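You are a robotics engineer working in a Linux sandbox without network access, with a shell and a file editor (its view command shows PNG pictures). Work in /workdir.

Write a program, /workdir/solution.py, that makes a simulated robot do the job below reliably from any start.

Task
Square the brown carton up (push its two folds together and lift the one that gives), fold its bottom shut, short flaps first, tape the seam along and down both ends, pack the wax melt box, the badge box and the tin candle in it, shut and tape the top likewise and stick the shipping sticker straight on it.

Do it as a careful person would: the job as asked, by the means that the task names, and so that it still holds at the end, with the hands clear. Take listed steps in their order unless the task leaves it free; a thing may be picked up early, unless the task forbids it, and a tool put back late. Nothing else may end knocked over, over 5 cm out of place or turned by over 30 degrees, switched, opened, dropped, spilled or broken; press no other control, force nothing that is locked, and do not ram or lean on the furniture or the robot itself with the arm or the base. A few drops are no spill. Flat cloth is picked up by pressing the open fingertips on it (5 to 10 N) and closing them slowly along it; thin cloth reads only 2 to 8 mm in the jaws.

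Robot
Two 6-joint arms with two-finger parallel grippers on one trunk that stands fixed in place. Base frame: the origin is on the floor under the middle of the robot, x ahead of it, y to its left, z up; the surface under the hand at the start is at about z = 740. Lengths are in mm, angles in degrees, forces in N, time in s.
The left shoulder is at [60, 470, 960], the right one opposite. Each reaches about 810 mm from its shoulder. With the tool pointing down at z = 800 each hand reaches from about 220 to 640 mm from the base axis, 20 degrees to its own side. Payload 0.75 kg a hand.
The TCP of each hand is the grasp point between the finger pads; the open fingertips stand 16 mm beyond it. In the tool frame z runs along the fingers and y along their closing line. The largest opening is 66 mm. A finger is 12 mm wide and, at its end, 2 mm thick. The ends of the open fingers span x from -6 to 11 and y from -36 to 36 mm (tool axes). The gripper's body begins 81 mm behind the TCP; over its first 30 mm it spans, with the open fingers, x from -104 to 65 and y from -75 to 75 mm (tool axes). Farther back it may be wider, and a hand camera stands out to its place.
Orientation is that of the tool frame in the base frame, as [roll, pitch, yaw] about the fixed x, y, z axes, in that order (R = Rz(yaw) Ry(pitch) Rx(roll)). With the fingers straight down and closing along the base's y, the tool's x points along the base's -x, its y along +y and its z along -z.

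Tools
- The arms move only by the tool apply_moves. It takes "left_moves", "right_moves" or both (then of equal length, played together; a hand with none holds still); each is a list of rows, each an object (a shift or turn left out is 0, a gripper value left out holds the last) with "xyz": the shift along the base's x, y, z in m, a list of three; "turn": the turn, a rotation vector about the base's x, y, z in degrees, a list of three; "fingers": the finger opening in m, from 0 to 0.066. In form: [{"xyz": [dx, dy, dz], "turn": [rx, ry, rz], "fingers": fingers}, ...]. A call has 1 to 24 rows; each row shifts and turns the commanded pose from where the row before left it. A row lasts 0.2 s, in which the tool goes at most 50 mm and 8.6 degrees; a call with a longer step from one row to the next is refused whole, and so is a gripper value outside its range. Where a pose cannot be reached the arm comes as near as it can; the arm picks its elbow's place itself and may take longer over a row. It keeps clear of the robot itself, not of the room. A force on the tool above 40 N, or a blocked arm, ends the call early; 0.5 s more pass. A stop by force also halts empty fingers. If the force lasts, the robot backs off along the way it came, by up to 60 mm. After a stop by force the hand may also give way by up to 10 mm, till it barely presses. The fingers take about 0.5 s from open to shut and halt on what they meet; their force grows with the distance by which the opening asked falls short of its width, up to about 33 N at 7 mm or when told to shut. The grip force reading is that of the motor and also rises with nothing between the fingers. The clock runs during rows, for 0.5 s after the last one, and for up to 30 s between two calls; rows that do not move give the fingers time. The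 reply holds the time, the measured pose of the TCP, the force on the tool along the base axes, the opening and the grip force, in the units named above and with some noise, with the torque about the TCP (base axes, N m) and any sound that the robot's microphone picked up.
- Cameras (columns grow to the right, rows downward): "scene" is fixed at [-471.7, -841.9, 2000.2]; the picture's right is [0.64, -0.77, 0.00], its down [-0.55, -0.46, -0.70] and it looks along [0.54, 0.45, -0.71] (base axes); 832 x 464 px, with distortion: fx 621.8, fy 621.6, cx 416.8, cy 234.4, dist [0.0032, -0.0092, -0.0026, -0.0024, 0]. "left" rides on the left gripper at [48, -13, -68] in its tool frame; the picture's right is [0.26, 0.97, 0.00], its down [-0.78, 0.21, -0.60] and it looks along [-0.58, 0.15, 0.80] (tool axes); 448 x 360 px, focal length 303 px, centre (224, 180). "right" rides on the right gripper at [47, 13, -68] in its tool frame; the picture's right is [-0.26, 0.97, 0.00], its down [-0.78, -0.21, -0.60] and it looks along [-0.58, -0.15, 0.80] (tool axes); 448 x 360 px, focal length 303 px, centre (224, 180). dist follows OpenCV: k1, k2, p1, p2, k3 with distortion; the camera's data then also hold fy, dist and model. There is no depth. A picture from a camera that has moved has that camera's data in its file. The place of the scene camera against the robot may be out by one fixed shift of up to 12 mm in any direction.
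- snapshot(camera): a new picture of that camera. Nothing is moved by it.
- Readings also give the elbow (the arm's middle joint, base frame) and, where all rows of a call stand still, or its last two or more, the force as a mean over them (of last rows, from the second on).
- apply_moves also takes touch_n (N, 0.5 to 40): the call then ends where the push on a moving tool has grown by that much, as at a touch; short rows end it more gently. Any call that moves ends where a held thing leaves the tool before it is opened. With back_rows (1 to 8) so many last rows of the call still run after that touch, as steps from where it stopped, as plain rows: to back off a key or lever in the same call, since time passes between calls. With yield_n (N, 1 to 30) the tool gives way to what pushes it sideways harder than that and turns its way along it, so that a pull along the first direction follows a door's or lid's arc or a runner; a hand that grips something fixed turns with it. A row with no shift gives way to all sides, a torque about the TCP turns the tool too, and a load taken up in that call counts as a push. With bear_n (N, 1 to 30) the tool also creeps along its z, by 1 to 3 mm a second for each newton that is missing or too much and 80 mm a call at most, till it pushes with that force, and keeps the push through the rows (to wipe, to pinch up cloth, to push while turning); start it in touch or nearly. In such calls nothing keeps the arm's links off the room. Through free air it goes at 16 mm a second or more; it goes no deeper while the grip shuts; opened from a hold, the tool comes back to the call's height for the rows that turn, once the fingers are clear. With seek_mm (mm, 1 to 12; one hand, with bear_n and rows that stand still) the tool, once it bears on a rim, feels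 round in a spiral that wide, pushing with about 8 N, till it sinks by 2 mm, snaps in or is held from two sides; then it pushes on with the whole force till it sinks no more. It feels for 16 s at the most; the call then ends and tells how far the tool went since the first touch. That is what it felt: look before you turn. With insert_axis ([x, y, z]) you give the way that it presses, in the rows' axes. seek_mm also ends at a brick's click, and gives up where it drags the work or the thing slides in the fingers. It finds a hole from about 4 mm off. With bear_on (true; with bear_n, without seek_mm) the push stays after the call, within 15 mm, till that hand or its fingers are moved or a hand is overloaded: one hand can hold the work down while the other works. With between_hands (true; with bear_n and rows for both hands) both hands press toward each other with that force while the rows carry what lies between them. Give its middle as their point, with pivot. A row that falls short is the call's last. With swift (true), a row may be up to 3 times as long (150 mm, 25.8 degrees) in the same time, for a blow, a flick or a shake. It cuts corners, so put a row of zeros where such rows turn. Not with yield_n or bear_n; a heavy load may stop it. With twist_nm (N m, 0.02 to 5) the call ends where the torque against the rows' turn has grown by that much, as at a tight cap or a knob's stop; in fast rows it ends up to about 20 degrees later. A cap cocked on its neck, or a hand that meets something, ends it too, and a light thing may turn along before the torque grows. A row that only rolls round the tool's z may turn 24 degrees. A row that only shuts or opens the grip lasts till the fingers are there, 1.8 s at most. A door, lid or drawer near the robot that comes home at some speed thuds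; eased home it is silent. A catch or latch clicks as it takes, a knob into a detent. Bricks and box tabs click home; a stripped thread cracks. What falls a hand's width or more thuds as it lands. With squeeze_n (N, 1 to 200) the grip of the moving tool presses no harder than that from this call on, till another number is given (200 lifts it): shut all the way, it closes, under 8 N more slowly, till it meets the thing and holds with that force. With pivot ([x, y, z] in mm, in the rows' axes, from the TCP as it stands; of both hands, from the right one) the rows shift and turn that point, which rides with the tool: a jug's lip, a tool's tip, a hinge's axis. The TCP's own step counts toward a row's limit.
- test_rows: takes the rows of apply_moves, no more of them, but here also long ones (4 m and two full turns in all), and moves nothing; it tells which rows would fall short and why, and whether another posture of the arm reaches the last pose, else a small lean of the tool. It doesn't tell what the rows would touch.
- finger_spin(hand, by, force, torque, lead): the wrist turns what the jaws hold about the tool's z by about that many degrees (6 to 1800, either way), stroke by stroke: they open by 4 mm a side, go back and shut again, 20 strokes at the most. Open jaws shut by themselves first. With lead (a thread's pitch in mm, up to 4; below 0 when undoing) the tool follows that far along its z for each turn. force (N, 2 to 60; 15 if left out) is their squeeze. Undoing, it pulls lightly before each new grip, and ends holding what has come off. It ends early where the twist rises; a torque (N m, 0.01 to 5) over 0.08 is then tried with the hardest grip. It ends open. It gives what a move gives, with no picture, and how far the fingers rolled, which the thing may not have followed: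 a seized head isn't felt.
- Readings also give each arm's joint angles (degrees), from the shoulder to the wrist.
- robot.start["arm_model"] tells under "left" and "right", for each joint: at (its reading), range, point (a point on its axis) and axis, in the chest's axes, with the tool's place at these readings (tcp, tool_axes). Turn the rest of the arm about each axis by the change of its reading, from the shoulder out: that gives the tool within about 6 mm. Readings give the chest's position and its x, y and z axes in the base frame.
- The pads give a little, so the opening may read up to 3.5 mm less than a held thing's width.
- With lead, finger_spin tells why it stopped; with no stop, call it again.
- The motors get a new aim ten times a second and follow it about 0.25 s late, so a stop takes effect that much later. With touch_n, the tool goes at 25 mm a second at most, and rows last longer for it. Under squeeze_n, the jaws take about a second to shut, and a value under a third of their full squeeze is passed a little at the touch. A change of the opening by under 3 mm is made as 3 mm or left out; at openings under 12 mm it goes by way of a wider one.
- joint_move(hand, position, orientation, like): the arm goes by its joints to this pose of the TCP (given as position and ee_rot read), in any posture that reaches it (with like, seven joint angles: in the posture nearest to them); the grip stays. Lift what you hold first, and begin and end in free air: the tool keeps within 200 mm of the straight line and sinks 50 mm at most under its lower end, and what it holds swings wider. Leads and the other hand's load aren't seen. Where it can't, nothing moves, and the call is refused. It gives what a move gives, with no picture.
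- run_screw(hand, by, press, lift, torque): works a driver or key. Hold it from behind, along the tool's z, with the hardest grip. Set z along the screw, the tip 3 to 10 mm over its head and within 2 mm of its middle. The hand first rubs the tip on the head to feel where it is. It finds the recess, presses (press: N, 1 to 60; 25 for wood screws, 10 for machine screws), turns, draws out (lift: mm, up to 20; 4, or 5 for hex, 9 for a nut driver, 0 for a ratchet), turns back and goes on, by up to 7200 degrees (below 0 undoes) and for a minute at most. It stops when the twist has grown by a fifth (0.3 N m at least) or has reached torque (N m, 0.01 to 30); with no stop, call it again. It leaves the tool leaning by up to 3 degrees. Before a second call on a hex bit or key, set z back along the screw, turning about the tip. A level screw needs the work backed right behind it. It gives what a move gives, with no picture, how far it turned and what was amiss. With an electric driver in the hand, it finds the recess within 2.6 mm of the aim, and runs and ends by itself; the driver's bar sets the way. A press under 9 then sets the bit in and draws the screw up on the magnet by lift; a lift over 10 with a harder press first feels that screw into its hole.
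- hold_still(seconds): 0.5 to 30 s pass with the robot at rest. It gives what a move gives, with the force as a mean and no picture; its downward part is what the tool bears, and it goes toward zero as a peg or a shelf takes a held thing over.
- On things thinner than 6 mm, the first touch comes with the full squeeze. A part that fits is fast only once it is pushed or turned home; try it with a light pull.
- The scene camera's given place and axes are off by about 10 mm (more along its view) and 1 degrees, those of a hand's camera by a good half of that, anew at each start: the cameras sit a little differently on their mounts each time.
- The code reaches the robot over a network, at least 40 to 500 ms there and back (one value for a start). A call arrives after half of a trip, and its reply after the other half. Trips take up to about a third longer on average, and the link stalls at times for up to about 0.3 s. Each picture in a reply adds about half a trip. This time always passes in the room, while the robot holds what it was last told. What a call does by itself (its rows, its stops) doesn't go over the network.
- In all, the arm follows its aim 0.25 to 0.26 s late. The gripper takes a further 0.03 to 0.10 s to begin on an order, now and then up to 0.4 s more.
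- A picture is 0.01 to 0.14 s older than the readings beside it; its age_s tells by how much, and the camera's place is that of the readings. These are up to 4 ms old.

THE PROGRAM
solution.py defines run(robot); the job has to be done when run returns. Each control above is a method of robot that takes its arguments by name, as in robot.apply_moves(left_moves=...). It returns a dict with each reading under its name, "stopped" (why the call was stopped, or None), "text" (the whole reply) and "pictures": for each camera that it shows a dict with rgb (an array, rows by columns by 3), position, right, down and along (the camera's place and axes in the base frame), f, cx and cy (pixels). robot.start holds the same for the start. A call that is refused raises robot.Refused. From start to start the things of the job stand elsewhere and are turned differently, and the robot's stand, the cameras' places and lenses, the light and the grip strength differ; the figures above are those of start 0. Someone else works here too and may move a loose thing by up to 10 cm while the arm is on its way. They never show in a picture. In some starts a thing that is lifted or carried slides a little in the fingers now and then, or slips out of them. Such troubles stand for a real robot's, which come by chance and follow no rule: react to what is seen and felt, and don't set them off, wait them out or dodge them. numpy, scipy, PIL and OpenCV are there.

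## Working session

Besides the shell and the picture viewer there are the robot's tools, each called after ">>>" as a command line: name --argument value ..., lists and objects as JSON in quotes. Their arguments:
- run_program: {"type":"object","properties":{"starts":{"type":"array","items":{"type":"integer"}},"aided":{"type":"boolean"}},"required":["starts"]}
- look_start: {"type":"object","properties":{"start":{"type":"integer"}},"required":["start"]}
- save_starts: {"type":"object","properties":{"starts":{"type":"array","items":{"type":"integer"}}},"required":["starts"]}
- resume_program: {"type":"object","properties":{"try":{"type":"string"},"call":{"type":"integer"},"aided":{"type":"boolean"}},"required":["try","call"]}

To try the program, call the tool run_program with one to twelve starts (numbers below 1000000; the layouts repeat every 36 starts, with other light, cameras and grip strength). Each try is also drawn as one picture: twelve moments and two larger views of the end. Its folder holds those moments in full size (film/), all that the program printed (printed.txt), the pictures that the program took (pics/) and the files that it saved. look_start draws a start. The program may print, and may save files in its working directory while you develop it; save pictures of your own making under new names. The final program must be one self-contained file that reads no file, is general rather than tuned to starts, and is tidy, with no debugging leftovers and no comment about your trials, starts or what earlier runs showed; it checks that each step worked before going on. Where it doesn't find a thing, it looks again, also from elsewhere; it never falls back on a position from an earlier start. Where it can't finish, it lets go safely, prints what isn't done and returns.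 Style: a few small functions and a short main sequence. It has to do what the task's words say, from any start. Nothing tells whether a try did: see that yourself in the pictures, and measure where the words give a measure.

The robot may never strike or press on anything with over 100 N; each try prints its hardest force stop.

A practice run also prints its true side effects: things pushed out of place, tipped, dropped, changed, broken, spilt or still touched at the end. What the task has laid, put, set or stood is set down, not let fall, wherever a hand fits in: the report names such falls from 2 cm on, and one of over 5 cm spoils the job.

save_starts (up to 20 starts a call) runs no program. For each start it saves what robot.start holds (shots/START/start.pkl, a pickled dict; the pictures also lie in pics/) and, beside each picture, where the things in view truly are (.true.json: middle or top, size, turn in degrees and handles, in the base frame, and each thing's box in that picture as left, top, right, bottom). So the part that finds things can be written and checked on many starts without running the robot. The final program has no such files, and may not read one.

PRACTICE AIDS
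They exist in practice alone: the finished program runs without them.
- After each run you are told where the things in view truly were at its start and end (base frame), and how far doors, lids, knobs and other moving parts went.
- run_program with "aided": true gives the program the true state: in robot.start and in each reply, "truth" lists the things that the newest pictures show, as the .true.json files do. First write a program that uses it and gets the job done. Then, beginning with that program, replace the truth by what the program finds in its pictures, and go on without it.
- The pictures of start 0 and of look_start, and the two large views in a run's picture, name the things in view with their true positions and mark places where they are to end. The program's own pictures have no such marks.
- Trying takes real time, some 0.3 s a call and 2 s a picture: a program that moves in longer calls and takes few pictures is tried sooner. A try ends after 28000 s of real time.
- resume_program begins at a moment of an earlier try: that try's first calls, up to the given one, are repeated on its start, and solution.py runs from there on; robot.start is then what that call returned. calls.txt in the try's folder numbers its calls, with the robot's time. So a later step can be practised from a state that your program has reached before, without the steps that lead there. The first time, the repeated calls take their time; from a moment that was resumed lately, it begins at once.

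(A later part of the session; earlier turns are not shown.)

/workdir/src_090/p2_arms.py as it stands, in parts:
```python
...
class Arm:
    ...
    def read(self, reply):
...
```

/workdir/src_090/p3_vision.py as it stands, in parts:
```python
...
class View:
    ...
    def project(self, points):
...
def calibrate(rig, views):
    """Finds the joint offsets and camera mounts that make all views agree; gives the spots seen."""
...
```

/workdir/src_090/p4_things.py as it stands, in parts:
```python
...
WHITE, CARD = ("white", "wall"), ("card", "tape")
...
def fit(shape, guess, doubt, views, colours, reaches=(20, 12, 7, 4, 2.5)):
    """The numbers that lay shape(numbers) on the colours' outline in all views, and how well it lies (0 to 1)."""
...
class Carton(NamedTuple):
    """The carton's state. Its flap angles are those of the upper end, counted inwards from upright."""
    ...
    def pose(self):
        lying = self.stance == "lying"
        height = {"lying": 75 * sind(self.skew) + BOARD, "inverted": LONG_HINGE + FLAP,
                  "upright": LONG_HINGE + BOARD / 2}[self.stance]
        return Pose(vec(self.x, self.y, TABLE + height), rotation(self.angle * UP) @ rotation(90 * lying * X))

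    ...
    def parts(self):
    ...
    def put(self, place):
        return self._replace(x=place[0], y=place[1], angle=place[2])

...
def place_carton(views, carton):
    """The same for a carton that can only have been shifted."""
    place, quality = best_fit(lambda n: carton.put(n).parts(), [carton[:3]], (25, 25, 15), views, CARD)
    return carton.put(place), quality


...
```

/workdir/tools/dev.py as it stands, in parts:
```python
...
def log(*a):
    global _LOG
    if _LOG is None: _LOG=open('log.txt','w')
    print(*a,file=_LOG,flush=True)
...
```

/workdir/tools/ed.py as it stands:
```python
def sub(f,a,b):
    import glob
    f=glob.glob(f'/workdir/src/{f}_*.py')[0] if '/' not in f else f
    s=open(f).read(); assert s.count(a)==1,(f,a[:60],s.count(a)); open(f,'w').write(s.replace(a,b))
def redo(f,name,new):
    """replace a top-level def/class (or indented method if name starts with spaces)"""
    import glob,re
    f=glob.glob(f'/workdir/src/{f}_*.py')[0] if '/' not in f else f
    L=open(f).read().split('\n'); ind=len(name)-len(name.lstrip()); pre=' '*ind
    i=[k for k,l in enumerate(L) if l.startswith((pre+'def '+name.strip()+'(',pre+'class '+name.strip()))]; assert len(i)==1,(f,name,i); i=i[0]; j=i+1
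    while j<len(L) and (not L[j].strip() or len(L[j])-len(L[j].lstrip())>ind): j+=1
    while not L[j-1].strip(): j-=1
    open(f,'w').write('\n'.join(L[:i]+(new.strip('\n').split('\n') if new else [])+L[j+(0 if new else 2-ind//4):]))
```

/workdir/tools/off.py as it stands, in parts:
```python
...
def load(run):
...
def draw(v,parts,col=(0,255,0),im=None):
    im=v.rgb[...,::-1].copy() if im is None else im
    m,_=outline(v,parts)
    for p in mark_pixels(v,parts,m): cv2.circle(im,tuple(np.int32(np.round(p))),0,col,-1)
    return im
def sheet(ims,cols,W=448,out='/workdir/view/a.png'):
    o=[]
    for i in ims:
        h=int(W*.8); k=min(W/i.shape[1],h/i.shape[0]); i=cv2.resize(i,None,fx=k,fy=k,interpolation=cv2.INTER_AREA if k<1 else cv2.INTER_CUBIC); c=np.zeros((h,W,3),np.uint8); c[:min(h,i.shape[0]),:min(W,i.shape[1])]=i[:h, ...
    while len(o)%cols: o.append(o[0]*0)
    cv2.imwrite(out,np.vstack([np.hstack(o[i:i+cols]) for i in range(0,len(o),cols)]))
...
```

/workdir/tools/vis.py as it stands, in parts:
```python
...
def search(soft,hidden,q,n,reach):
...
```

```bash
cd /workdir; grep -E '^====' runs/091_start34/log.txt | cut -c1-100; cat > tools/tl <<'E'
#!/usr/bin/env python3
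# tl RUN [pass]: compact tape log, one line per step: read roller, lag u, push u, Mz, opening (and truth)
import re,sys
n=0; want=int(sys.argv[2]) if len(sys.argv)>2 else 1; out=[]; pend=''
for l in open(f'/workdir/runs/{sys.argv[1]}/log.txt'):
    if '## hold' in l: n+=1
    if n!=want: continue
    if '## hold' in l or 'TROUBLE' in l or 'shows' in l: out.append(l.strip()[:150])
    if 'heard' in l: pend+='*'*l.count('rip')+'!'*l.count('snap')
    m=re.search(r'\] roll r .* e (\S+) \S+ \S+ F .* P (\S+) \S+ (\S+) Mz (\S+) roller (\S+ \S+ \S+) op (\S+)',l)
    if m: out.append(f'{m[5]} e{float(m[1]):.0f} P{m[2]},{m[3]} M{float(m[4])*100:.0f} op{m[6]} {pend}'); pend=''
    m=re.search(r'@ tw (\S+) goal .* true (.*) pitch (\S+) rot (.*)',l)
    if m: out[-1]+=f' | tw{m[1]} T {m[2]} p{m[3]} r {m[4]}'
print('\n'.join(out))
E
tools/tl 091_start34 1
```

```text
==== tape_bottom call 315 real 0 sim 482.1
==== FAILED Traceback (most recent call last):
## hold: roller nominal 135.6 3.1 -20.9 fit 135.8 17.2 -22.7 raw  [np.float64(0.77)] true ('134.6 25.4 -19.0', '-0.1 5.7 -0.2') | tw-3 T 122.4 8.0 -46.2 p83 r 0 2 -2 | tw-6 T 121.4 8.9 -46.2 p83 r 1 2 -2 | tw-9 T 121.1 9.8 -47.1 p83 r 2 2 -3 | tw-12 T 121.0 10.9 -47.1 p83 r 2 2 -3 | tw-15 T 122.8 9.9 -47.6 p82 r 0 2 -3 | tw-16.5 T 121.4 10.4 -41.9 p82 r 2 2 -3 | tw-18.0 T 119.9 9.1 -37.2 p81 r 2 2 -4 | tw-19.5 T 122.3 9.6 -28.1 p79 r 2 2 -4 | tw-21.0 T 122.1 10.3 -22.5 p78 r 1 2 -4 | tw-22.5 T 122.6 10.0 -17.0 p77 r 1 2 -4 | tw-24.0 T 120.8 10.2 -13.0 p77 r 2 1 -5 | tw0 T 122.8 19.9 -13.5 p74 r 1 3 2 | tw0 T 122.5 16.7 -5.7 p73 r 1 3 1 | tw0 T -61.6 11.0 10.7 p33 r -1 2 5 | tw0 T -76.2 10.9 10.1 p30 r -1 2 5 | tw0 T -89.4 11.0 12.3 p29 r 0 3 5 | tw0 T -124.9 13.1 -5.2 p27 r 0 1 -1 | tw0 T -122.4 9.9 -18.9 p24 r 0 1 -1 | tw3 T -121.5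 10.2 -32.1 p25 r 0 2 -3 | tw6 T -120.4 9.2 -31.0 p25 r 0 2 -2 | tw9 T -121.5 10.3 -31.0 p25 r 0 2 -2 | tw12 T -121.1 10.3 -30.6 p24 r 0 2 -1 | tw15 T -120.3 9.0 -28.8 p24 r -1 2 0 | tw16.5 T -121.2 11.1 -32.6 p24 r -1 2 1 | tw18.0 T -121.2 12.3 -37.4 p23 r -1 3 1 | tw19.5 T -117.0 13.8 -44.1 p22 r -2 3 2 | tw21.0 T -114.0 10.5 -47.0 p21 r -1 3 3 | tw22.5 T -110.9 13.0 -48.2 p19 r -1 3 5 | tw19.5 T -111.7 10.9 -54.2 p35 r -2 3 1 | tw16.5 T -110.3 10.6 -56.9 p41 r -1 3 -1 | tw13.5 T -114.8 10.7 -61.8 p48 r -2 3 -4 | tw10.5 T -128.2 13.7 -65.6 p57 r -1 3 -7 | tw7.5 T -134.7 13.2 -66.7 p63 r -2 3 -9 | tw6 T -136.2 16.0 -64.6 p68 r -1 3 -9 | tw0 T -168.5 18.4 -67.6 p73 r 0 3 -14
## shows 01111111111111 06666666666666
## TROUBLE the carton has been moved
```

```bash
cd /workdir; sed -i 's/\\\] roll r /\\] (?:roll|_move2) r /' tools/tl; tools/tl 091_start34 1; tools/tl 091_start34 3 | tail -32
```

```text
## hold: roller nominal 135.6 3.1 -20.9 fit 135.8 17.2 -22.7 raw  [np.float64(0.77)] true ('134.6 25.4 -19.0', '-0.1 5.7 -0.2')
129 -1 -48 e2 P0,0 M12 op21.8 
130 -2 -49 e3 P-3,0 M-43 op21.8  | tw-3 T 122.4 8.0 -46.2 p83 r 0 2 -2
130 -1 -48 e1 P-4,0 M-52 op22.4  | tw-6 T 121.4 8.9 -46.2 p83 r 1 2 -2
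130 0 -48 e1 P-4,0 M-56 op23.1  | tw-9 T 121.1 9.8 -47.1 p83 r 2 2 -3
132 0 -48 e2 P-4,0 M-59 op24.0  | tw-12 T 121.0 10.9 -47.1 p83 r 2 2 -3
132 0 -47 e0 P-4,0 M-67 op24.9 * | tw-15 T 122.8 9.9 -47.6 p82 r 0 2 -3
134 0 -42 e1 P-5,0 M-67 op25.1  | tw-16.5 T 121.4 10.4 -41.9 p82 r 2 2 -3
133 -1 -36 e0 P-5,0 M-72 op25.5 * | tw-18.0 T 119.9 9.1 -37.2 p81 r 2 2 -4
135 -1 -27 e2 P-5,0 M-67 op26.0  | tw-19.5 T 122.3 9.6 -28.1 p79 r 2 2 -4
135 0 -20 e2 P-5,0 M-78 op26.4  | tw-21.0 T 122.1 10.3 -22.5 p78 r 1 2 -4
136 0 -14 e1 P-5,0 M-87 op26.8 * | tw-22.5 T 122.6 10.0 -17.0 p77 r 1 2 -4
138 0 -9 e2 P-6,0 M-84 op27.3  | tw-24.0 T 120.8 10.2 -13.0 p77 r 2 1 -5
115 6 -8 e-5 P-3,0 M-8 op22.0  | tw0 T 122.8 19.9 -13.5 p74 r 1 3 2
117 3 -1 e-4 P-3,0 M-8 op22.0  | tw0 T 122.5 16.7 -5.7 p73 r 1 3 1
116 1 7 e-6 P-3,-1 M-9 op21.8 
110 -1 15 e-2 P-1,0 M8 op21.8 
99 -3 19 e1 P0,0 M6 op21.8 
100 -3 17 e-1 P0,-7 M-27 op21.8 *
95 -3 16 e-2 P0,-11 M-46 op22.0 
86 -4 12 e-0 P0,-11 M-57 op22.4 
72 -1 11 e-1 P0,-11 M-40 op22.7 
45 0 9 e-2 P0,-11 M-34 op22.7 **
13 1 7 e-1 P0,-11 M-34 op22.7 **
-18 1 6 e-0 P0,-11 M-34 op22.7 *
-48 0 4 e1 P0,-11 M-39 op22.7 **
-77 1 3 e2 P0,-11 M-51 op22.7 ** | tw0 T -61.6 11.0 10.7 p33 r -1 2 5
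-92 0 2 e3 P0,-11 M-43 op22.7 * | tw0 T -76.2 10.9 10.1 p30 r -1 2 5
-107 -2 2 e4 P0,-11 M-22 op22.7  | tw0 T -89.4 11.0 12.3 p29 r 0 3 5
-115 4 7 e4 P0,-6 M-9 op22.2 
-129 4 1 e0 P0,-1 M37 op21.8  | tw0 T -124.9 13.1 -5.2 p27 r 0 1 -1
-126 3 -13 e3 P1,0 M37 op21.8  | tw0 T -122.4 9.9 -18.9 p24 r 0 1 -1
-122 1 -18 e3 P3,0 M59 op23.1  | tw3 T -121.5 10.2 -32.1 p25 r 0 2 -3
-123 0 -19 e2 P2,0 M66 op23.8  | tw6 T -120.4 9.2 -31.0 p25 r 0 2 -2
-125 0 -21 e1 P2,0 M70 op24.2  | tw9 T -121.5 10.3 -31.0 p25 r 0 2 -2
-128 1 -23 e-1 P2,0 M75 op24.9  | tw12 T -121.1 10.3 -30.6 p24 r 0 2 -1
-129 0 -24 e-1 P2,0 M85 op25.7 *! | tw15 T -120.3 9.0 -28.8 p24 r -1 2 0
-131 1 -29 e-3 P2,0 M82 op26.0  | tw16.5 T -121.2 11.1 -32.6 p24 r -1 2 1
-132 1 -36 e-3 P3,0 M88 op26.4  | tw18.0 T -121.2 12.3 -37.4 p23 r -1 3 1
-129 0 -44 e-1 P4,0 M92 op26.6 * | tw19.5 T -117.0 13.8 -44.1 p22 r -2 3 2
-127 -1 -51 e1 P4,0 M86 op26.6  | tw21.0 T -114.0 10.5 -47.0 p21 r -1 3 3
-127 -1 -58 e1 P4,0 M87 op26.6  | tw22.5 T -110.9 13.0 -48.2 p19 r -1 3 5
-122 -2 -51 e2 P4,0 M74 op26.6  | tw19.5 T -111.7 10.9 -54.2 p35 r -2 3 1
-114 -3 -47 e7 P4,0 M47 op26.6  | tw16.5 T -110.3 10.6 -56.9 p41 r -1 3 -1
-109 -1 -45 e10 P4,0 M27 op26.6  | tw13.5 T -114.8 10.7 -61.8 p48 r -2 3 -4
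-110 0 -45 e9 P4,0 M26 op26.6  | tw10.5 T -128.2 13.7 -65.6 p57 r -1 3 -7
-108 -1 -45 e9 P4,0 M23 op26.6  | tw7.5 T -134.7 13.2 -66.7 p63 r -2 3 -9
-109 1 -45 e8 P4,0 M22 op25.5  | tw6 T -136.2 16.0 -64.6 p68 r -1 3 -9
-124 5 -45 e0 P0,0 M17 op25.3  | tw0 T -168.5 18.4 -67.6 p73 r 0 3 -14
-146 7 -43 e-0 P0,0 M16 op25.1 
-145 5 36 e-1 P0,0 M19 op25.1 !
10 -170 34 e0 P0,0 M18 op24.4 
87 -442 -134 e1 P0,0 M9 op22.9 
97 -489 -139 e1 P0,0 M19 op22.7 
113 -533 -145 e1 P0,0 M20 op22.7 
138 -571 -145 e1 P0,0 M5 op22.2 
165 -598 -147 e3 P0,0 M-4 op21.8 
186 -615 -146 e2 P0,0 M0 op21.8 
207 -619 -144 e2 P0,0 M-4 op21.8 
222 -616 -144 e2 P0,0 M2 op21.8 
232 -606 -144 e2 P0,0 M8 op21.8 
237 -586 -145 e3 P0,0 M13 op21.8 
234 -561 -146 e4 P0,0 M13 op22.0 
## shows 01111111111111 06666666666666
135 4 -21 e-2 P0,0 M16 op21.8 
## TROUBLE the carton has been moved
-131 0 -30 e-2 P3,0 M93 op27.7  | tw21 T -117.7 26.5 -33.7 p24 r -3 7 1
-128 -2 -37 e1 P4,0 M98 op27.7  | tw24 T -110.2 24.8 -32.9 p21 r -3 7 3
-130 0 -44 e-1 P4,0 M96 op27.7  | tw26 T -108.5 28.5 -33.0 p19 r -3 7 6
-129 2 -48 e-2 P4,0 M85 op27.7  | tw26 T -109.3 27.3 -39.0 p19 r -3 7 5
-129 2 -55 e-2 P4,0 M85 op27.7  | tw26 T -108.5 28.6 -43.8 p18 r -3 7 6
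-119 -6 -49 e5 P5,0 M70 op27.7  | tw23 T -102.4 21.0 -52.3 p34 r -3 7 2
-111 -3 -46 e10 P5,0 M46 op27.7  | tw20 T -103.3 22.7 -56.9 p41 r -2 7 -1
-107 -3 -44 e12 P5,0 M32 op27.7  | tw17 T -107.7 24.5 -61.5 p47 r -2 7 -3
-106 -2 -44 e12 P5,0 M26 op27.7  | tw14 T -117.9 25.2 -66.1 p55 r -3 7 -6
-106 0 -45 e12 P5,0 M28 op26.4 ! | tw11 T -116.9 27.6 -66.6 p59 r -2 8 -6
-125 5 -48 e-0 P0,0 M16 op25.3  | tw0 T -169.6 30.5 -74.9 p74 r 0 7 -14
-144 7 -46 e0 P0,0 M20 op25.1 
-144 4 36 e-1 P0,0 M23 op25.1 
9 -170 34 e-1 P0,0 M15 op24.6 
52 -448 -134 e-0 P0,0 M13 op22.9 
60 -497 -139 e1 P0,0 M20 op22.9 
77 -542 -142 e1 P0,0 M18 op22.7 
101 -581 -141 e2 P0,0 M-5 op21.8 
128 -607 -142 e3 P0,0 M-18 op22.0 
146 -626 -141 e2 P0,0 M-17 op21.8 
166 -631 -141 e2 P0,0 M-14 op22.0 
180 -630 -141 e2 P0,0 M5 op21.8 
190 -621 -142 e2 P0,0 M10 op21.8 
195 -604 -143 e2 P0,0 M8 op21.8 
194 -578 -144 e3 P0,0 M9 op22.0 
## shows 01111111111111 07766666666666
## shows 01111111111111 07776666565555
## TROUBLE a move was stopped: stopped in row 12 (right hand): the held thing left the tool; the commanded pose is now the measured one
147 -104 -15 e-0 P0,0 M-2 op0.0 
## shows 01111111111111 07776666565555
## TROUBLE a move was stopped: stopped in row 1 (right hand): the held thing left the tool; the commanded pose is now the measured one
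135 3 -21 e-2 P0,0 M14 op21.8 
```

```bash
cd /workdir; tools/tl 091_start34 3 | sed -n '1,38p' | cut -c1-110; echo; tools/tl 091_start34 4 | grep -E '\||##' | cut -c1-110 | sed -n '1p;13,40p'; tail -12 runs/091_start34/log.txt | cut -c1-150 | head -3
```

```text
## hold: roller nominal 136.0 2.4 -21.4 fit 136.2 16.4 -22.6 raw  [np.float64(0.76)] true ('134.3 23.9 -21.8',
129 0 -49 e3 P0,0 M9 op21.8 
128 -1 -47 e2 P-3,0 M-39 op22.0  | tw-3 T 120.9 7.2 -47.2 p83 r -1 2 -2
132 -2 -47 e2 P-3,0 M-53 op22.2  | tw-6 T 119.5 7.2 -46.8 p84 r -1 2 -3
131 0 -47 e1 P-4,0 M-54 op23.1  | tw-9 T 121.0 9.1 -48.2 p83 r 1 2 -3
132 0 -47 e1 P-4,0 M-59 op23.8  | tw-12 T 118.4 9.1 -47.8 p84 r -1 2 -4
133 0 -47 e1 P-4,0 M-65 op24.4  | tw-15 T 120.9 9.2 -49.2 p83 r -1 2 -3
134 0 -47 e1 P-5,0 M-75 op25.3 * | tw-18 T 121.0 9.1 -49.2 p83 r 1 2 -4
135 -2 -41 e2 P-5,0 M-73 op25.7  | tw-19.5 T 120.9 8.0 -43.6 p82 r 0 2 -4
135 -1 -34 e1 P-5,0 M-80 op26.2 * | tw-21.0 T 119.4 9.9 -37.9 p82 r 1 2 -5
135 0 -26 e2 P-5,0 M-73 op26.8  | tw-22.5 T 119.3 13.1 -30.7 p80 r 3 3 -5
137 0 -19 e1 P-6,0 M-84 op27.3  | tw-24.0 T 119.7 13.3 -24.2 p79 r 1 3 -5
137 0 -13 e1 P-6,0 M-95 op27.7 * | tw-25.5 T 118.8 13.6 -18.5 p78 r 3 3 -5
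137 0 -10 e1 P-6,0 M-96 op27.9  | tw-26 T 119.7 13.4 -15.9 p77 r 3 3 -5
115 7 -8 e-5 P-3,0 M-5 op22.0  | tw0 T 121.8 20.3 -15.4 p75 r -2 3 2
116 4 -1 e-4 P-3,0 M-8 op21.8  | tw0 T 121.3 20.2 -8.4 p73 r 0 4 1
115 -1 6 e-5 P-3,-1 M-4 op21.8 
111 -1 14 e-1 P-1,0 M17 op21.8 
99 -2 20 e2 P0,0 M11 op21.8 
98 -2 19 e-3 P0,-7 M-24 op21.8 *
95 -4 18 e-3 P0,-11 M-44 op21.8 
85 -5 14 e-2 P0,-11 M-54 op22.4 
76 -4 11 e1 P0,-11 M-52 op23.1 
46 0 9 e-1 P0,-11 M-37 op23.1 *
13 2 6 e-1 P0,-11 M-30 op23.1 **
-19 2 4 e-0 P0,-11 M-32 op23.1 **
-49 1 2 e0 P0,-11 M-32 op23.1 * | tw0 T -25.6 13.9 11.4 p35 r -1 3 7
-78 -1 0 e1 P0,-11 M-36 op23.1 * | tw0 T -55.2 13.2 11.8 p31 r -1 3 7
-93 0 -1 e2 P0,-11 M-35 op23.1 * | tw0 T -71.3 15.0 11.0 p29 r -1 4 7
-108 0 1 e3 P0,-11 M-11 op23.1  | tw0 T -87.9 15.6 10.3 p29 r -1 4 5
-117 4 8 e1 P0,-6 M-12 op22.2 
-129 3 3 e-0 P0,-1 M37 op21.8  | tw0 T -121.6 22.9 -4.1 p26 r 0 5 0
-129 3 -12 e1 P1,0 M50 op21.8  | tw0 T -122.6 23.4 -20.9 p25 r 1 5 -1
-122 0 -18 e3 P3,0 M64 op23.5  | tw3 T -122.2 23.4 -37.3 p27 r 0 6 -4
-124 -1 -20 e2 P2,0 M64 op24.2  | tw6 T -122.1 22.0 -38.4 p27 r 0 6 -4
-126 0 -22 e0 P2,0 M74 op24.9  | tw9 T -123.2 23.1 -39.4 p27 r 0 6 -4
-128 1 -23 e-1 P2,0 M85 op25.7  | tw12 T -121.9 24.2 -37.0 p26 r 0 6 -3
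-130 2 -24 e-2 P2,0 M90 op26.4  | tw15 T -123.2 27.4 -37.0 p26 r -1 7 -2

## hold: roller nominal 134.5 2.5 -21.2 fit 134.6 16.4 -22.7 raw  [np.float64(0.77)] true ('132.2 21.1 -22.0',
138 0 -8 e2 P-6,0 M-96 op27.9  | tw-26 T 118.6 12.2 -13.8 p77 r 3 2 -6
115 6 -8 e-6 P-3,0 M-9 op22.0  | tw0 T 120.8 19.9 -15.4 p75 r 2 3 1
116 2 0 e-5 P-3,0 M-10 op21.8  | tw0 T 119.6 13.8 -7.7 p73 r 0 2 1
-50 1 2 e-1 P0,-11 M-35 op23.1 *! | tw0 T -28.1 14.4 10.6 p36 r -1 3 6
-79 0 1 e1 P0,-11 M-36 op23.1 * | tw0 T -56.6 13.8 10.9 p32 r -1 3 6
-93 -1 0 e2 P0,-11 M-42 op23.1 * | tw0 T -72.6 13.9 10.0 p29 r -1 3 6
-108 -2 1 e3 P0,-11 M-14 op23.1  | tw0 T -88.5 14.0 10.0 p29 r 0 4 5
-129 4 3 e0 P0,-1 M35 op21.8  | tw0 T -122.9 21.1 -5.2 p27 r 1 4 -1
-129 3 -11 e-0 P1,0 M44 op21.8  | tw0 T -122.5 19.2 -18.9 p24 r 0 3 -1
-122 0 -17 e3 P3,0 M57 op23.5  | tw3 T -123.2 19.3 -37.5 p27 r 0 4 -5
-124 0 -19 e1 P2,0 M58 op24.2  | tw6 T -121.9 20.5 -37.2 p27 r 0 5 -4
-126 1 -20 e-0 P2,0 M72 op24.9  | tw9 T -123.3 23.6 -37.1 p27 r 0 6 -4
-128 0 -22 e-1 P2,0 M80 op25.5  | tw12 T -122.2 23.7 -36.1 p26 r 0 6 -2
-130 0 -24 e-2 P2,0 M90 op26.2  | tw15 T -122.0 22.4 -35.1 p26 r -1 5 -1
-132 0 -24 e-3 P3,0 M97 op27.1  | tw18 T -123.3 25.7 -34.0 p26 r -2 6 -1
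-134 2 -30 e-5 P4,0 M104 op27.7  | tw21 T -121.0 25.7 -33.8 p24 r -3 6 1
-127 -3 -35 e2 P5,0 M88 op27.9  | tw24 T -108.1 21.2 -30.6 p21 r -3 6 4
-126 -3 -42 e2 P4,0 M89 op27.9  | tw26 T -105.0 21.2 -31.9 p19 r -3 6 5
-126 -1 -48 e1 P4,0 M81 op27.9  | tw26 T -105.3 24.5 -37.7 p18 r -3 6 5
-126 1 -54 e0 P4,0 M81 op27.9  | tw26 T -105.4 25.5 -43.7 p18 r -3 6 5
-121 -1 -49 e2 P4,0 M69 op27.9  | tw23 T -105.8 23.8 -51.4 p34 r -3 6 2
-113 -3 -45 e8 P4,0 M41 op27.9  | tw20 T -104.8 21.8 -55.7 p40 r -3 6 0
-111 -2 -44 e8 P4,0 M32 op27.9  | tw17 T -113.3 24.4 -61.1 p48 r -3 7 -4
-110 -1 -44 e8 P4,0 M28 op27.9  | tw14 T -123.3 23.6 -66.6 p56 r -1 6 -7
-109 -1 -45 e8 P4,0 M29 op26.8 ! | tw11 T -125.5 23.9 -66.4 p61 r -2 6 -7
-125 4 -45 e-2 P0,0 M22 op25.3  | tw0 T -165.6 28.0 -71.3 p73 r -1 6 -13
## TROUBLE a move was stopped: stopped in row 12 (right hand): the held thing left the tool; the commanded pos
  File "solution.py", line 2071, in run
    try: step(job)
         ~~~~^^^^^
```

```bash
cd /workdir; cat src/p3_vision.py | sed -n 1,125p; cat tools/off.py; sed -n '/^def place_carton/,/^def fit_carton/p' src/p4_things.py
```

```text
# ---------------------------------------------------------------- cameras

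def camera_pose(picture):
    return Pose(vec(*picture["position"]), frame(vec(*picture["along"]), vec(*picture["right"])))


def nudge(pose, error):
    return pose.carry(Pose(error[:3], rotation(error[3:])))


class View:
    """A picture with the calibrated place of its camera."""

    def __init__(self, rig, arm, picture):
        self.rig, self.arm, self.q = rig, arm, arm.q if arm else None
        self.rgb, self.given = picture["rgb"], camera_pose(picture)
        self.focal = vec(picture["f"], picture.get("fy", picture["f"]))
        self.middle = vec(picture["cx"], picture["cy"]) - .5
        self.distortion = vec(*picture.get("dist", [0] * 5))
        self.place()

    def place(self):
        arm = self.arm
        self.camera = arm.true(self.q).carry(arm.mount) if arm else nudge(self.given, self.rig.scene_error)

    def project(self, points):
        local = (points - self.camera.p) @ self.camera.R
        x, y = np.moveaxis(local[..., :2] / np.maximum(local[..., 2:], 1), -1, 0)
        k1, k2, p1, p2, k3 = self.distortion
        r = np.minimum(x * x + y * y, 1.5)
        bent = [x * k + 2 * p1 * x * y + p2 * (r + 2 * x * x), y * k + 2 * p2 * x * y + p1 * (r + 2 * y * y)]
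        return self.middle + self.focal * np.stack(bent, -1)

    def short_of(self, x):
        """Which pixels look down past the table's level at less than that x."""
        normal = vec(self.camera.p[2] - TABLE, 0, x - self.camera.p[0]) @ self.camera.R
        rows, columns = np.ogrid[:self.rgb.shape[0], :self.rgb.shape[1]]
        right, down = (columns - self.middle[0]) / self.focal[0], (rows - self.middle[1]) / self.focal[1]
        return right * normal[0] + down * normal[1] + normal[2] < 0

    def local_rays(self, pixels):
        flat = cv2.undistortPoints(((pixels - self.middle) / self.focal).reshape(-1, 1, 2), np.eye(3), self.distortion)
        rays = np.c_[flat[:, 0], np.ones(len(flat))]
        return rays / norm(rays, axis=1)[:, None]


def features(view):
    grey = cv2.cvtColor(view.rgb, cv2.COLOR_RGB2GRAY)
    bright = cv2.blur(grey, (15, 15)) > .45 * np.percentile(grey, 85)
    finder = cv2.SIFT_create(1200, contrastThreshold=.02, enable_precise_upscale=True)
    keys, codes = finder.detectAndCompute(grey, np.uint8(bright))
    return np.array([key.pt for key in keys]).reshape(-1, 2), codes


def track_features(views):
    """Spots seen in three or more views (in two, if there are few): for each sighting its view, its spot and its ray."""
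    found = [features(view) for view in views]
    first = np.cumsum([0] + [len(pixels) for pixels, _ in found])
    links = []
    for (i, (a, codes_a)), (j, (b, codes_b)) in itertools.combinations(enumerate(found), 2):
        if min(len(a), len(b)) < 12:
            continue
        pairs = np.array([(m.queryIdx, m.trainIdx) for m, n in cv2.BFMatcher().knnMatch(codes_a, codes_b, 2)
                          if m.distance < .75 * n.distance and norm(a[m.queryIdx] - b[m.trainIdx]) > 3])
        if len(pairs) >= 12:
            agree = cv2.findHomography(a[pairs[:, 0]], b[pairs[:, 1]], cv2.RANSAC, 2)[1].ravel() > 0
            if agree.sum() >= 12:
                links += list(pairs[agree] + first[[i, j]])
    if not links:
        raise Trouble("the views have nothing in common")
    graph = coo_matrix((np.ones(len(links)), np.array(links).T), shape=(first[-1], first[-1]))
    spot = connected_components(graph, directed=False)[1]
    seen_in = np.repeat(np.arange(len(views)), np.diff(first))
    rays = np.vstack([view.local_rays(pixels) for view, (pixels, _) in zip(views, found) if len(pixels)])
    keep = np.bincount(spot)[spot] >= (3 if len(views) > 9 else 2)
    return seen_in[keep], np.unique(spot[keep], return_inverse=True)[1], rays[keep]


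def triangulate(origins, rays, spot, weights):
    across = (np.eye(3) - rays[:, :, None] * rays[:, None]) * weights[:, None, None]
    left, right = np.zeros((spot.max() + 1, 3, 3)), np.zeros((spot.max() + 1, 3, 1))
    np.add.at(left, spot, across)
    np.add.at(right, spot, across @ origins[:, :, None])
    return np.linalg.solve(left + 1e-9 * np.eye(3), right)[..., 0]


ARM_DOUBT = vec(1, .4, .4, 3, 2, 2, 8, 8, 8, 4, 4, 4, .5, .5, .5)  # joints, shoulder, camera mount
SCENE_DOUBT = vec(12, 12, 20, 1, 1, 1)


def calibrate(rig, views):
    """Finds the joint offsets and camera mounts that make all views agree; gives the spots seen."""
    seen_in, spot, local = track_features(views)
    doubt = np.r_[ARM_DOUBT, ARM_DOUBT, SCENE_DOUBT]
    weights = np.ones(len(spot))

    def misses(errors):
        for arm, error in zip(rig.arms, errors[:30].reshape(2, 15)):
            arm.offsets, arm.shift, arm.mount = error[:6], error[6:9], nudge(arm.given_mount, error[9:])
        rig.scene_error = errors[30:]
        for view in views:
            view.place()
        origins = np.array([view.camera.p for view in views])[seen_in]
        axes = np.array([view.camera.R for view in views])[seen_in]
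        spots = triangulate(origins, np.einsum("nij,nj->ni", axes, local), spot, weights)
        sight = np.einsum("nji,nj->ni", axes, spots[spot] - origins)
        return 300 * (sight / norm(sight, axis=1)[:, None] - local)[:, :2], spots

    def cost(errors):
        pixels = misses(errors)[0] * np.sqrt(weights)[:, None]
        at_work = [arm.true(q).p - arm.forward(q).p for arm in rig.arms for q in [vec(45, 25, 90, 0, 65, 45)]]
        return np.r_[pixels.ravel(), errors / doubt, np.ravel(at_work) / 2]

    errors = np.zeros(len(doubt))
    for tolerance in (6, 3, 1.5, 1, .7, .7, None):
        errors = least_squares(cost, errors, x_scale=doubt, max_nfev=4).x
        pixels, spots = misses(errors)
        if tolerance:
            weights = 1 / (1 + (norm(pixels, axis=1) / tolerance) ** 2) ** 2
    return spots[np.bincount(spot, weights) > 1]

# offline: rebuild the views of a run
import sys,glob,pickle,time,os
exec(''.join(open(f).read() for f in sorted(glob.glob('/workdir/src/p*.py'))))
np.set_printoptions(precision=1,suppress=True,linewidth=200)
class FakeRig(Rig):
    def __init__(s): 
        s.left=Arm('left',1,ZERO); s.right=Arm('right',-1,ZERO); s.arms=(s.left,s.right); s.table_front,s.table_left=170,420
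def load(run):
    d=sorted(glob.glob(f'/workdir/runs/{run}*'))[0]; D=pickle.load(open(d+'/shots.pkl','rb')); rig=FakeRig(); rig.scene_error=D['scene']
    for a,(o,t,m,g) in zip(rig.arms,D['cal']): a.offsets,a.shift,a.mount,a.given_mount=o,t,Pose(*m),Pose(*g)
    V=[]; T={}
    for s in D['shots']:
        arm={'left':rig.left,'right':rig.right}.get(s['cam'])
        if arm: arm.q=s['q']; arm.opening=s['opening']
        v=View(rig,arm,dict(s['pic'],rgb=cv2.imread(f"{d}/v{s['n']:03d}_{s['cam']}.png")[...,::-1].copy())); v.truth=s['truth']; v.n=s['n']; v.by=s['by']; v.poses=s['poses']; V.append(v)
        for k,t in v.truth.items(): T.setdefault(k,t)
    cams={None:'scene',rig.left:'left',rig.right:'right'}
    rig.table_tones={a:(D["tones"][n] if D.get("tones") else ZERO) for a,n in cams.items()}
    return rig,V,T
def draw(v,parts,col=(0,255,0),im=None):
    im=v.rgb[...,::-1].copy() if im is None else im
    m,_=outline(v,parts)
    for p in mark_pixels(v,parts,m): cv2.circle(im,tuple(np.int32(np.round(p))),0,col,-1)
    return im
def sheet(ims,cols,W=448,out='/workdir/view/a.png'):
    o=[]
    for i in ims:
        h=int(W*.8); k=min(W/i.shape[1],h/i.shape[0]); i=cv2.resize(i,None,fx=k,fy=k,interpolation=cv2.INTER_AREA if k<1 else cv2.INTER_CUBIC); c=np.zeros((h,W,3),np.uint8); c[:min(h,i.shape[0]),:min(W,i.shape[1])]=i[:h,:W]; o.append(c)
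    while len(o)%cols: o.append(o[0]*0)
    cv2.imwrite(out,np.vstack([np.hstack(o[i:i+cols]) for i in range(0,len(o),cols)]))
PAL=dict(table=(200,200,200),white=(255,255,255),wall=(120,160,120),card=(60,110,170),tape=(0,120,255),red=(0,0,220),yellow=(0,230,230),pink=(200,100,255),teal=(170,170,0),dark=(0,0,0))
def seg(v): L=paint(v); return np.uint8(sum(L[k][...,None]*np.array(c) for k,c in PAL.items()))
def place_carton(views, carton):
    """The same for a carton that can only have been shifted."""
    place, quality = best_fit(lambda n: carton.put(n).parts(), [carton[:3]], (25, 25, 15), views, CARD)
    return carton.put(place), quality


def find_flat_carton(views):
    """Its outline gives its place; the slots between the upper layer's flaps tell which fold is which."""
    x, y, _ = spot(views, ("card",), 5, 250)
    carton, quality = fit_carton(views, [Carton(x, y, angle, 2) for angle in range(-180, 0, 30)])

    def slot_light(candidate):
        across = np.r_[-115:-55:6, 60:120:6]
        lines = np.array([[candidate.at(along, b, 9) for b in across] for along in range(-36, -23)])
        return sum((lambda light: light.min() - np.median(light))(sample(paint(view)["light"], view.project(lines)).mean(1))
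                   for view in views)

    return min(carton, carton._replace(angle=wrap(carton.angle + 180)), key=slot_light), quality
```

```bash
cd /workdir; cat > /tmp/t1.py <<'E'
exec(open('/workdir/tools/off.py').read())
rig,V,T=load('091_start34')
ims=[]
for v in V:
    if 'see_hold' in v.by and v.arm is None:
        c=Carton(387.5,-110.9,-1.8,87.3,90,90,90,90,'inverted') if 450<v.n<480 else Carton(373,-108,-3,87.5,*( [90]*4 if v.n>400 else [50,50,88,88]),'inverted')
        f,q=place_carton([v],c); print(v.n,np.array(f[:3]),q)
        if 450<v.n<480:
            x,y=np.int32(v.project(c.pose.p)); im=draw(v,c.parts()); im=draw(v,f.parts(),(0,0,255),im); ims.append(im[max(0,y-90):y+70,x-100:x+100])
sheet(ims,1,500)
rig,V,T=load('090_start34')
print([ (k,t['centre'],t['size']) for k,t in T.items() if 'carton' not in k])
E
python3 /tmp/t1.py; sed -n '1,/^class Thing/p' src/p4_things.py
```

```text
331 [ 377.  -110.2   -4.6] 0.7436738928429778
465 [ 382.7 -117.5    7.3] 0.6839511716506272
526 [ 387.2 -109.9   -1.3] 0.9379890179745997
766 [ 372.8 -109.1   -3.4] 0.7301782794879793

# ---------------------------------------------------------------- finding things

COLOURS = {  # log(red / green) and log(green / blue), against those of the table
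    "table": (0, 0), "white": (-.05, -.12), "wall": (-.2, -.08), "card": (.17, .23), "tape": (.38, .6),
    "red": (.95, .06), "yellow": (.18, .85), "pink": (.55, -.3), "rose": (.25, -.2), "teal": (-.55, -.14)}
WHITE, CARD = ("white", "wall"), ("card", "tape")
TABLE_GRID = np.stack(np.meshgrid(np.arange(170., 700, 4), np.arange(-850., 460, 4), [TABLE], indexing="ij"), -1)[:, :, 0]


def tones(view):
    """For each pixel its two colour ratios and its brightness."""
    r, g, b = np.moveaxis(np.log(cv2.GaussianBlur(view.rgb.astype("f4"), (0, 0), .6) + 4), -1, 0)
    return np.dstack([r - g, g - b, np.maximum(np.maximum(r, g), b)])


def sample(image, pixels, outside=0):
    return map_coordinates(image, [pixels[..., 1], pixels[..., 0]], order=1, cval=outside)


def table_tone(views):
    seen = np.vstack([np.stack([sample(layer, view.project(TABLE_GRID[::4, ::4])).ravel()
                                for layer in np.moveaxis(tones(view), -1, 0)], -1) for view in views])
    seen = seen[(seen[:, 2] > 0) & (abs(seen[:, 0] - .04) < .12) & (abs(seen[:, 1] - .11) < .12)]
    return np.median(seen[seen[:, 2] > np.percentile(seen[:, 2], 90) - .25], axis=0)


@lru_cache(maxsize=12)
def paint(view):
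    """How far each pixel belongs to each colour, and how warm, light and dark (as the robot and the feeder) it is."""
    tone = np.float32(tones(view) - view.rig.table_tones[view.arm])
    far = np.stack([norm(tone[..., :2] - np.float32(colour), axis=-1) for colour in COLOURS.values()])
    share = np.exp((far.min(0) - far) / .06)
    layers = dict(zip(COLOURS, share / share.sum(0)))
    grey = layers["table"] + layers["white"] + layers["wall"]
    dark = np.clip((-.5 - .7 * (1 - grey) - tone[..., 2]) / .35, 0, 1)
    return dict(layers, dark=dark, light=tone[..., 2], warmth=tone[..., 0] + tone[..., 1])


def masks(view, colours):
    """Where the colours show, with the print on them filled in, and where the robot or the floor spoils the view."""
    layers = paint(view)
    dark, hidden = layers["dark"], np.float32(cv2.blur(layers["dark"], (3, 3)) > .45)
    if "dark" in colours:
        return dark, 0 * hidden
    shown = sum(layers[name] for name in colours) * (1 - dark)
    if "table" in colours:
        return shown, hidden
    if "card" in colours:  # the floor may be as brown: an edge against it is of use, but is not missed
        return shown, np.maximum(hidden, .2 * view.short_of(view.rig.table_front))
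    if "white" in colours:
        shown = np.clip((shown - .25) / .35, 0, 1)
        return np.maximum(shown, binary_fill_holes(shown > .5)), view.arm.finger_mask if view.arm else hidden
    return np.maximum(shown, binary_fill_holes(shown > .5) & (dark + layers["card"] * (1 - dark) < .5)), hidden


def outline(view, parts):
    """Marks along the parts' outer contour (as blends of two corners, with normals), and the area inside it."""
    height, width = view.rgb.shape[:2]
    inside, marks, first = np.zeros((height, width), np.uint8), [], 0
    for part in parts:
        corners = view.project(part)
        hull = cv2.convexHull(corners.astype("f4"), returnPoints=False)[:, 0]
        cv2.fillConvexPoly(inside, np.int32(np.clip(corners[hull], -3000, 3000) * 16), 1, shift=4)
        for a, b in zip(hull, np.roll(hull, -1)):
            edge = corners[b] - corners[a]
            count = int(min(norm(edge) / 5 + .7, 60))
            marks += [(first + a, first + b, (k + .5) / count, *unit([edge[1], -edge[0]])) for k in range(count)]
        first += len(part)
    marks = np.reshape(marks, (-1, 5))
    beyond = mark_pixels(view, parts, marks) + 2.5 * marks[:, 3:]
    return marks[sample(inside, beyond, 1) == 0], inside


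def mark_pixels(view, parts, marks):
    corners, blend = np.vstack(parts), marks[:, 2:3]
    return view.project(corners[marks[:, 0].astype(int)] * (1 - blend) + corners[marks[:, 1].astype(int)] * blend)


def find_edges(view, parts, shown, hidden, reach):
    """Searches across the contour for the colour's edge: the marks that found it, where, and how many could."""
    marks, inside = outline(view, parts)
    start, normals = mark_pixels(view, parts, marks), marks[:, 3:]
    reach = max(2, round(reach * view.focal[0] / norm(parts[0].mean(0) - view.camera.p)))
    steps = np.arange(-reach - 2, reach + 2.1, .5)
    line = start[:, None] + steps[:, None] * normals[:, None]
    value, blocked = sample(shown, line), sample(hidden, line, 1) > .3
    blocked = blocked[:, :-8] | blocked[:, 4:-4] | blocked[:, 8:]
    drop = (value[:, :-8] - value[:, 8:] + value[:, 2:-6] - value[:, 6:-2]) * ~blocked
    best = np.argmax(drop * (1 - .3 * abs(steps[4:-4]) / reach), axis=1)
    near = drop ** 2 * (drop > 0) * (abs(np.arange(drop.shape[1]) - best[:, None]) <= 3)
    edge = start + normals * (near @ steps[4:-4] / (near.sum(1) + 1e-9))[:, None]
    found = drop[np.arange(len(drop)), best] > .8
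    could = ~blocked[:, 2 * reach] & (found | (sample(hidden, start) < .1))
    area = (inside > 0) & (hidden < .3)
    return marks[found], edge[found], (could.sum(), found.sum(), area.sum(), shown[area].sum())


def fit(shape, guess, doubt, views, colours, reaches=(20, 12, 7, 4, 2.5)):
    """The numbers that lay shape(numbers) on the colours' outline in all views, and how well it lies (0 to 1)."""
    layers = [masks(view, colours) for view in views]
    guess, doubt, errors = vec(*guess), vec(*doubt), np.zeros(len(guess))

    def misses(errors):
        parts = shape(guess + errors * doubt)
        off = np.concatenate([((mark_pixels(view, parts, marks) - edges) * marks[:, 3:]).sum(1)
                              for view, (marks, edges, _) in zip(views, found)])
        scale = max(.7, reach / 5)
        return np.r_[np.sign(off) * scale * np.sqrt(np.log1p((off / scale) ** 2)), errors]

    for reach in reaches:
        parts = shape(guess + errors * doubt)
        found = [find_edges(view, parts, *pair, reach) for view, pair in zip(views, layers)]
        errors = least_squares(misses, errors, max_nfev=8).x
    could, did, area, filled = np.sum([counts for _, _, counts in found], axis=0)
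    return guess + errors * doubt, did / (could + 10) * np.sqrt(filled / (area + 1))


def best_fit(shape, guesses, doubt, views, colours):
    rough = [fit(shape, guess, doubt, views, colours, (30, 20, 12, 5)) for guess in guesses]
    return fit(shape, max(rough, key=lambda result: result[1])[0], doubt, views, colours, (7, 4, 2.5))


def votes(views, colours, height):
    """For each place of the grid, at that height, the share of the views that show the colours there."""
    total, counts = 0, .5
    for view in views:
        shown, hidden = masks(view, colours)
        pixels = view.project(TABLE_GRID + height * UP)
        open_view = sample(hidden, pixels, 1) < .1
        total, counts = total + open_view * sample(shown, pixels), counts + open_view
    return np.float32(total / counts)


def spot(views, colours, height, size):
    """The place over the table where most views show the colours; a sticker must also have dark around it."""
    def score(colours):
        return cv2.GaussianBlur(votes(views, colours, height) ** 2, (0, 0), size / 12, borderType=cv2.BORDER_CONSTANT)

    total = score(colours) * (score(("dark",)) if "white" in colours else 1)
    return TABLE_GRID[np.unravel_index(np.argmax(total), total.shape)]


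def table_edges(views):
    """The x of the table's front edge and the y of its left one, as far as the grid goes."""
    seen, x, y = votes(views, ("table",), 0) > .4, TABLE_GRID[:, 0, 0], TABLE_GRID[0, :, 1]
    return x[np.argmax(seen[:, y > -100].mean(1) > .25)], y[::-1][np.argmax(seen[x > 300].mean(0)[::-1] > .25)]


class Thing:Traceback (most recent call last):
  File "/tmp/t1.py", line 12, in <module>
    print([ (k,t['centre'],t['size']) for k,t in T.items() if 'carton' not in k])
               ~^^^^^^^^^^
KeyError: 'centre'
```

```bash
cd /workdir; python3 - <<'E'
exec(open('tools/ed.py').read())
redo('p4','place_carton','''
def place_carton(views, carton):
    """The same for a carton that can only have been shifted, a little or far."""
    place, quality = max((fit(lambda n: carton.put(n).parts(), carton[:3], (25, 25, 15), views, CARD, reaches)
                          for reaches in ((7, 4, 2.5), (30, 20, 12, 7, 4, 2.5))), key=lambda result: result[1])
    return carton.put(place), quality
''')
E
cat > /tmp/t1.py <<'E'
exec(open('/workdir/tools/off.py').read())
rig,V,T=load('091_start34')
for v in V:
    if 'see_hold' in v.by and v.arm is None:
        c=Carton(387.5,-110.9,-1.8,87.3,90,90,90,90,'inverted') if 450<v.n<580 else Carton(373,-108,-3,87.5,*( [90]*4 if v.n>400 else [50,50,88,88]),'inverted')
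        f,q=place_carton([v],c); print(v.n,np.array(f[:3]),q)
for r in ('090_start34','090_start24','090_start3'):
  rig,V,T=load(r)
  W=[v for v in V if v.n<30]
  S=calibrate(rig,W); print(r,np.percentile(S,[2,50,98],axis=0).T.ravel(), np.polyfit(S[:,2]-740,S[:,0],1))
E
python3 /tmp/t1.py; sed -n '/^class Thing/,$p' src/p4_things.py
```

```text
331 [ 377.2 -109.7   -4.4] 0.7623169786962847
465 [ 387.9 -109.5   -2. ] 0.9218362952198496
526 [ 387.2 -110.2   -1.3] 0.9375367015935483
766 [ 373.  -108.8   -3.6] 0.7300151834094739
090_start34 [ 652.7  750.   802.8 -406.4 -193.6  -39.6  748.5  909.2  999.7] [  0.6 649.5]
090_start24 [ 644.4  750.4  799.5 -418.9 -213.5  -72.2  752.5  938.4  999.9] [  0.5 655.9]
090_start3 [ 545.8  651.6  716.9 -276.3  -83.2   70.5  760.7  940.6 1003.1] [  0.6 541.3]
class Thing:
    """A rigid thing on the table, with the parts that show its colours on either face and those that take up room."""

    def __init__(self, name, colours, size, period=180, faces=None, solids=None, sure=.35, also=()):
        self.name, self.size, self.period, self.sure = name, vec(*size), period, sure
        self.own_colours, self.colours = colours, colours + also
        self.solids = solids or [block(ZERO, size)]
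        self.faces = faces or {0: self.solids}
        self.pose = None

    def lying(self, x, y, angle, roll=0):
        return on_table(x, y, angle, self.size[2] / 2).carry(Pose(ZERO, rotation(roll * X)))

    def locate(self, views, same_face=False):
        """Fits the thing where it was last seen and, if that is doubtful, anywhere; tells whether it was found."""
        face = self.pose and 180 * (self.pose.R[2, 2] < 0)

        def fit_from(guesses, roll):
            numbers, quality = best_fit(lambda n: placed(self.lying(*n, roll), self.faces[roll]), guesses, (30, 30, 30),
                                        views, self.colours)
            return self.lying(*numbers, roll), quality

        def fits():
            if self.pose:
                yield fit_from([(*self.pose.p[:2], bearing(self.pose.R[:, 0]))], face)
            for roll in [face] if same_face else self.faces:
                mark = self.faces[roll][0] @ rotation(roll * X).T
                centre = spot(views, self.own_colours, self.size[2] / 2 + mark[:, 2].max() - 5, self.size[1])
                angles = np.arange(self.period // 30) * 30 - self.period / 2
                yield fit_from([(*(centre - rotation(a * UP) @ mark.mean(0))[:2], a) for a in angles], roll)

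        pose, quality = choose(fits(), lambda result: result[1], max(.6, self.sure + .1))
        if quality > self.sure:
            self.pose = pose
        return quality > self.sure


BOARD = 3.5
HALF_LENGTH, HALF_WIDTH = 106.75, 76.75  # from the carton's middle to its flaps' hinges
LONG_HINGE, SHORT_HINGE, FLAP = 51, 47, 75


class Carton(NamedTuple):
    """The carton's state. Its flap angles are those of the upper end, counted inwards from upright."""
    x: float
    y: float
    angle: float
    skew: float = 90
    right: float = 0
    far: float = 0
    left: float = 0
    near: float = 0
    stance: str = "lying"  # then "inverted", then "upright"

    @property
    def u(self):
        """Along the seam, towards the 'far' short flap."""
        return heading(self.angle)

    @property
    def w(self):
        """Across the seam, towards the 'left' long flap."""
        return heading(self.angle + 90)

    @property
    def pose(self):
        lying = self.stance == "lying"
        height = {"lying": 75 * sind(self.skew) + BOARD, "inverted": LONG_HINGE + FLAP,
                  "upright": LONG_HINGE + BOARD / 2}[self.stance]
        return Pose(vec(self.x, self.y, TABLE + height), rotation(self.angle * UP) @ rotation(90 * lying * X))

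    def at(self, along, across, height):
        """A point given from the middle of the shut top, or of the table under the lying carton."""
        level = TABLE if self.stance == "lying" else self.pose.p[2] + LONG_HINGE + BOARD / 2
        return vec(self.x, self.y, level + height) + along * self.u + across * self.w

    def parts(self):
        slant = 75 * heading(self.skew)
        corners = [-105 * X - slant, 105 * X - slant, 105 * X + slant, -105 * X + slant]
        parts = []
        for k, upper in enumerate((self.right, self.far, self.left, self.near)):
            a, side = corners[k], corners[(k + 1) % 4] - corners[k]
            along, hinge = unit(side), (LONG_HINGE, SHORT_HINGE)[k % 2]
            out = np.cross(along, UP)
            parts.append(slab(a - hinge * UP, side, 2 * hinge * UP, BOARD * out))
            for end, fold in ((UP, upper), (-UP, 90 * (self.stance == "upright"))):
                face = out * cosd(fold) + end * sind(fold)
                root = a + 3 * along + hinge * end + BOARD / 2 * (out - face)
                parts.append(slab(root, side - 6 * along, FLAP * (end * cosd(fold) - out * sind(fold)), BOARD * face))
        return placed(self.pose, parts)

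    def put(self, place):
        return self._replace(x=place[0], y=place[1], angle=place[2])

    def squared(self, skew=88):
        """The lying carton with its floor where it is and another skew."""
        x, y, _ = self.at(75 * (cosd(skew) - cosd(self.skew)), 0, 0)
        return self._replace(x=x, y=y, skew=skew)

    def is_at(self, place, distance=10, turn=5):
        return np.hypot(self.x - place[0], self.y - place[1]) < distance and abs(wrap(self.angle - place[2])) < turn


def fit_carton(views, guesses):
    """The state that lies best on the pictures, starting from each guess, and how well it lies."""
    def refine(carton, reaches):
        free = [carton.stance != "lying" and fold < (80, 60)[k % 2] for k, fold in enumerate(carton[4:8])]
        doubt = (25, 25, 15, 2 if carton.skew < 8 else 15, *np.where(free, 20, .01))
        numbers, quality = fit(lambda n: Carton(*n, carton.stance).parts(), carton[:8], doubt, views,
                               CARD, reaches)
        return Carton(*numbers, carton.stance), quality

    fits = [refine(refine(guess, (30, 20, 12))[0], (7, 4, 2.5)) for guess in guesses]
    return max(fits, key=lambda result: result[1] + .04 * (result is fits[0]))


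def place_carton(views, carton):
    """The same for a carton that can only have been shifted, a little or far."""
    place, quality = max((fit(lambda n: carton.put(n).parts(), carton[:3], (25, 25, 15), views, CARD, reaches)
                          for reaches in ((7, 4, 2.5), (30, 20, 12, 7, 4, 2.5))), key=lambda result: result[1])
    return carton.put(place), quality


def find_flat_carton(views):
    """Its outline gives its place; the slots between the upper layer's flaps tell which fold is which."""
    x, y, _ = spot(views, ("card",), 5, 250)
    carton, quality = fit_carton(views, [Carton(x, y, angle, 2) for angle in range(-180, 0, 30)])

    def slot_light(candidate):
        across = np.r_[-115:-55:6, 60:120:6]
        lines = np.array([[candidate.at(along, b, 9) for b in across] for along in range(-36, -23)])
        return sum((lambda light: light.min() - np.median(light))(sample(paint(view)["light"], view.project(lines)).mean(1))
                   for view in views)

    return min(carton, carton._replace(angle=wrap(carton.angle + 180)), key=slot_light), quality
```

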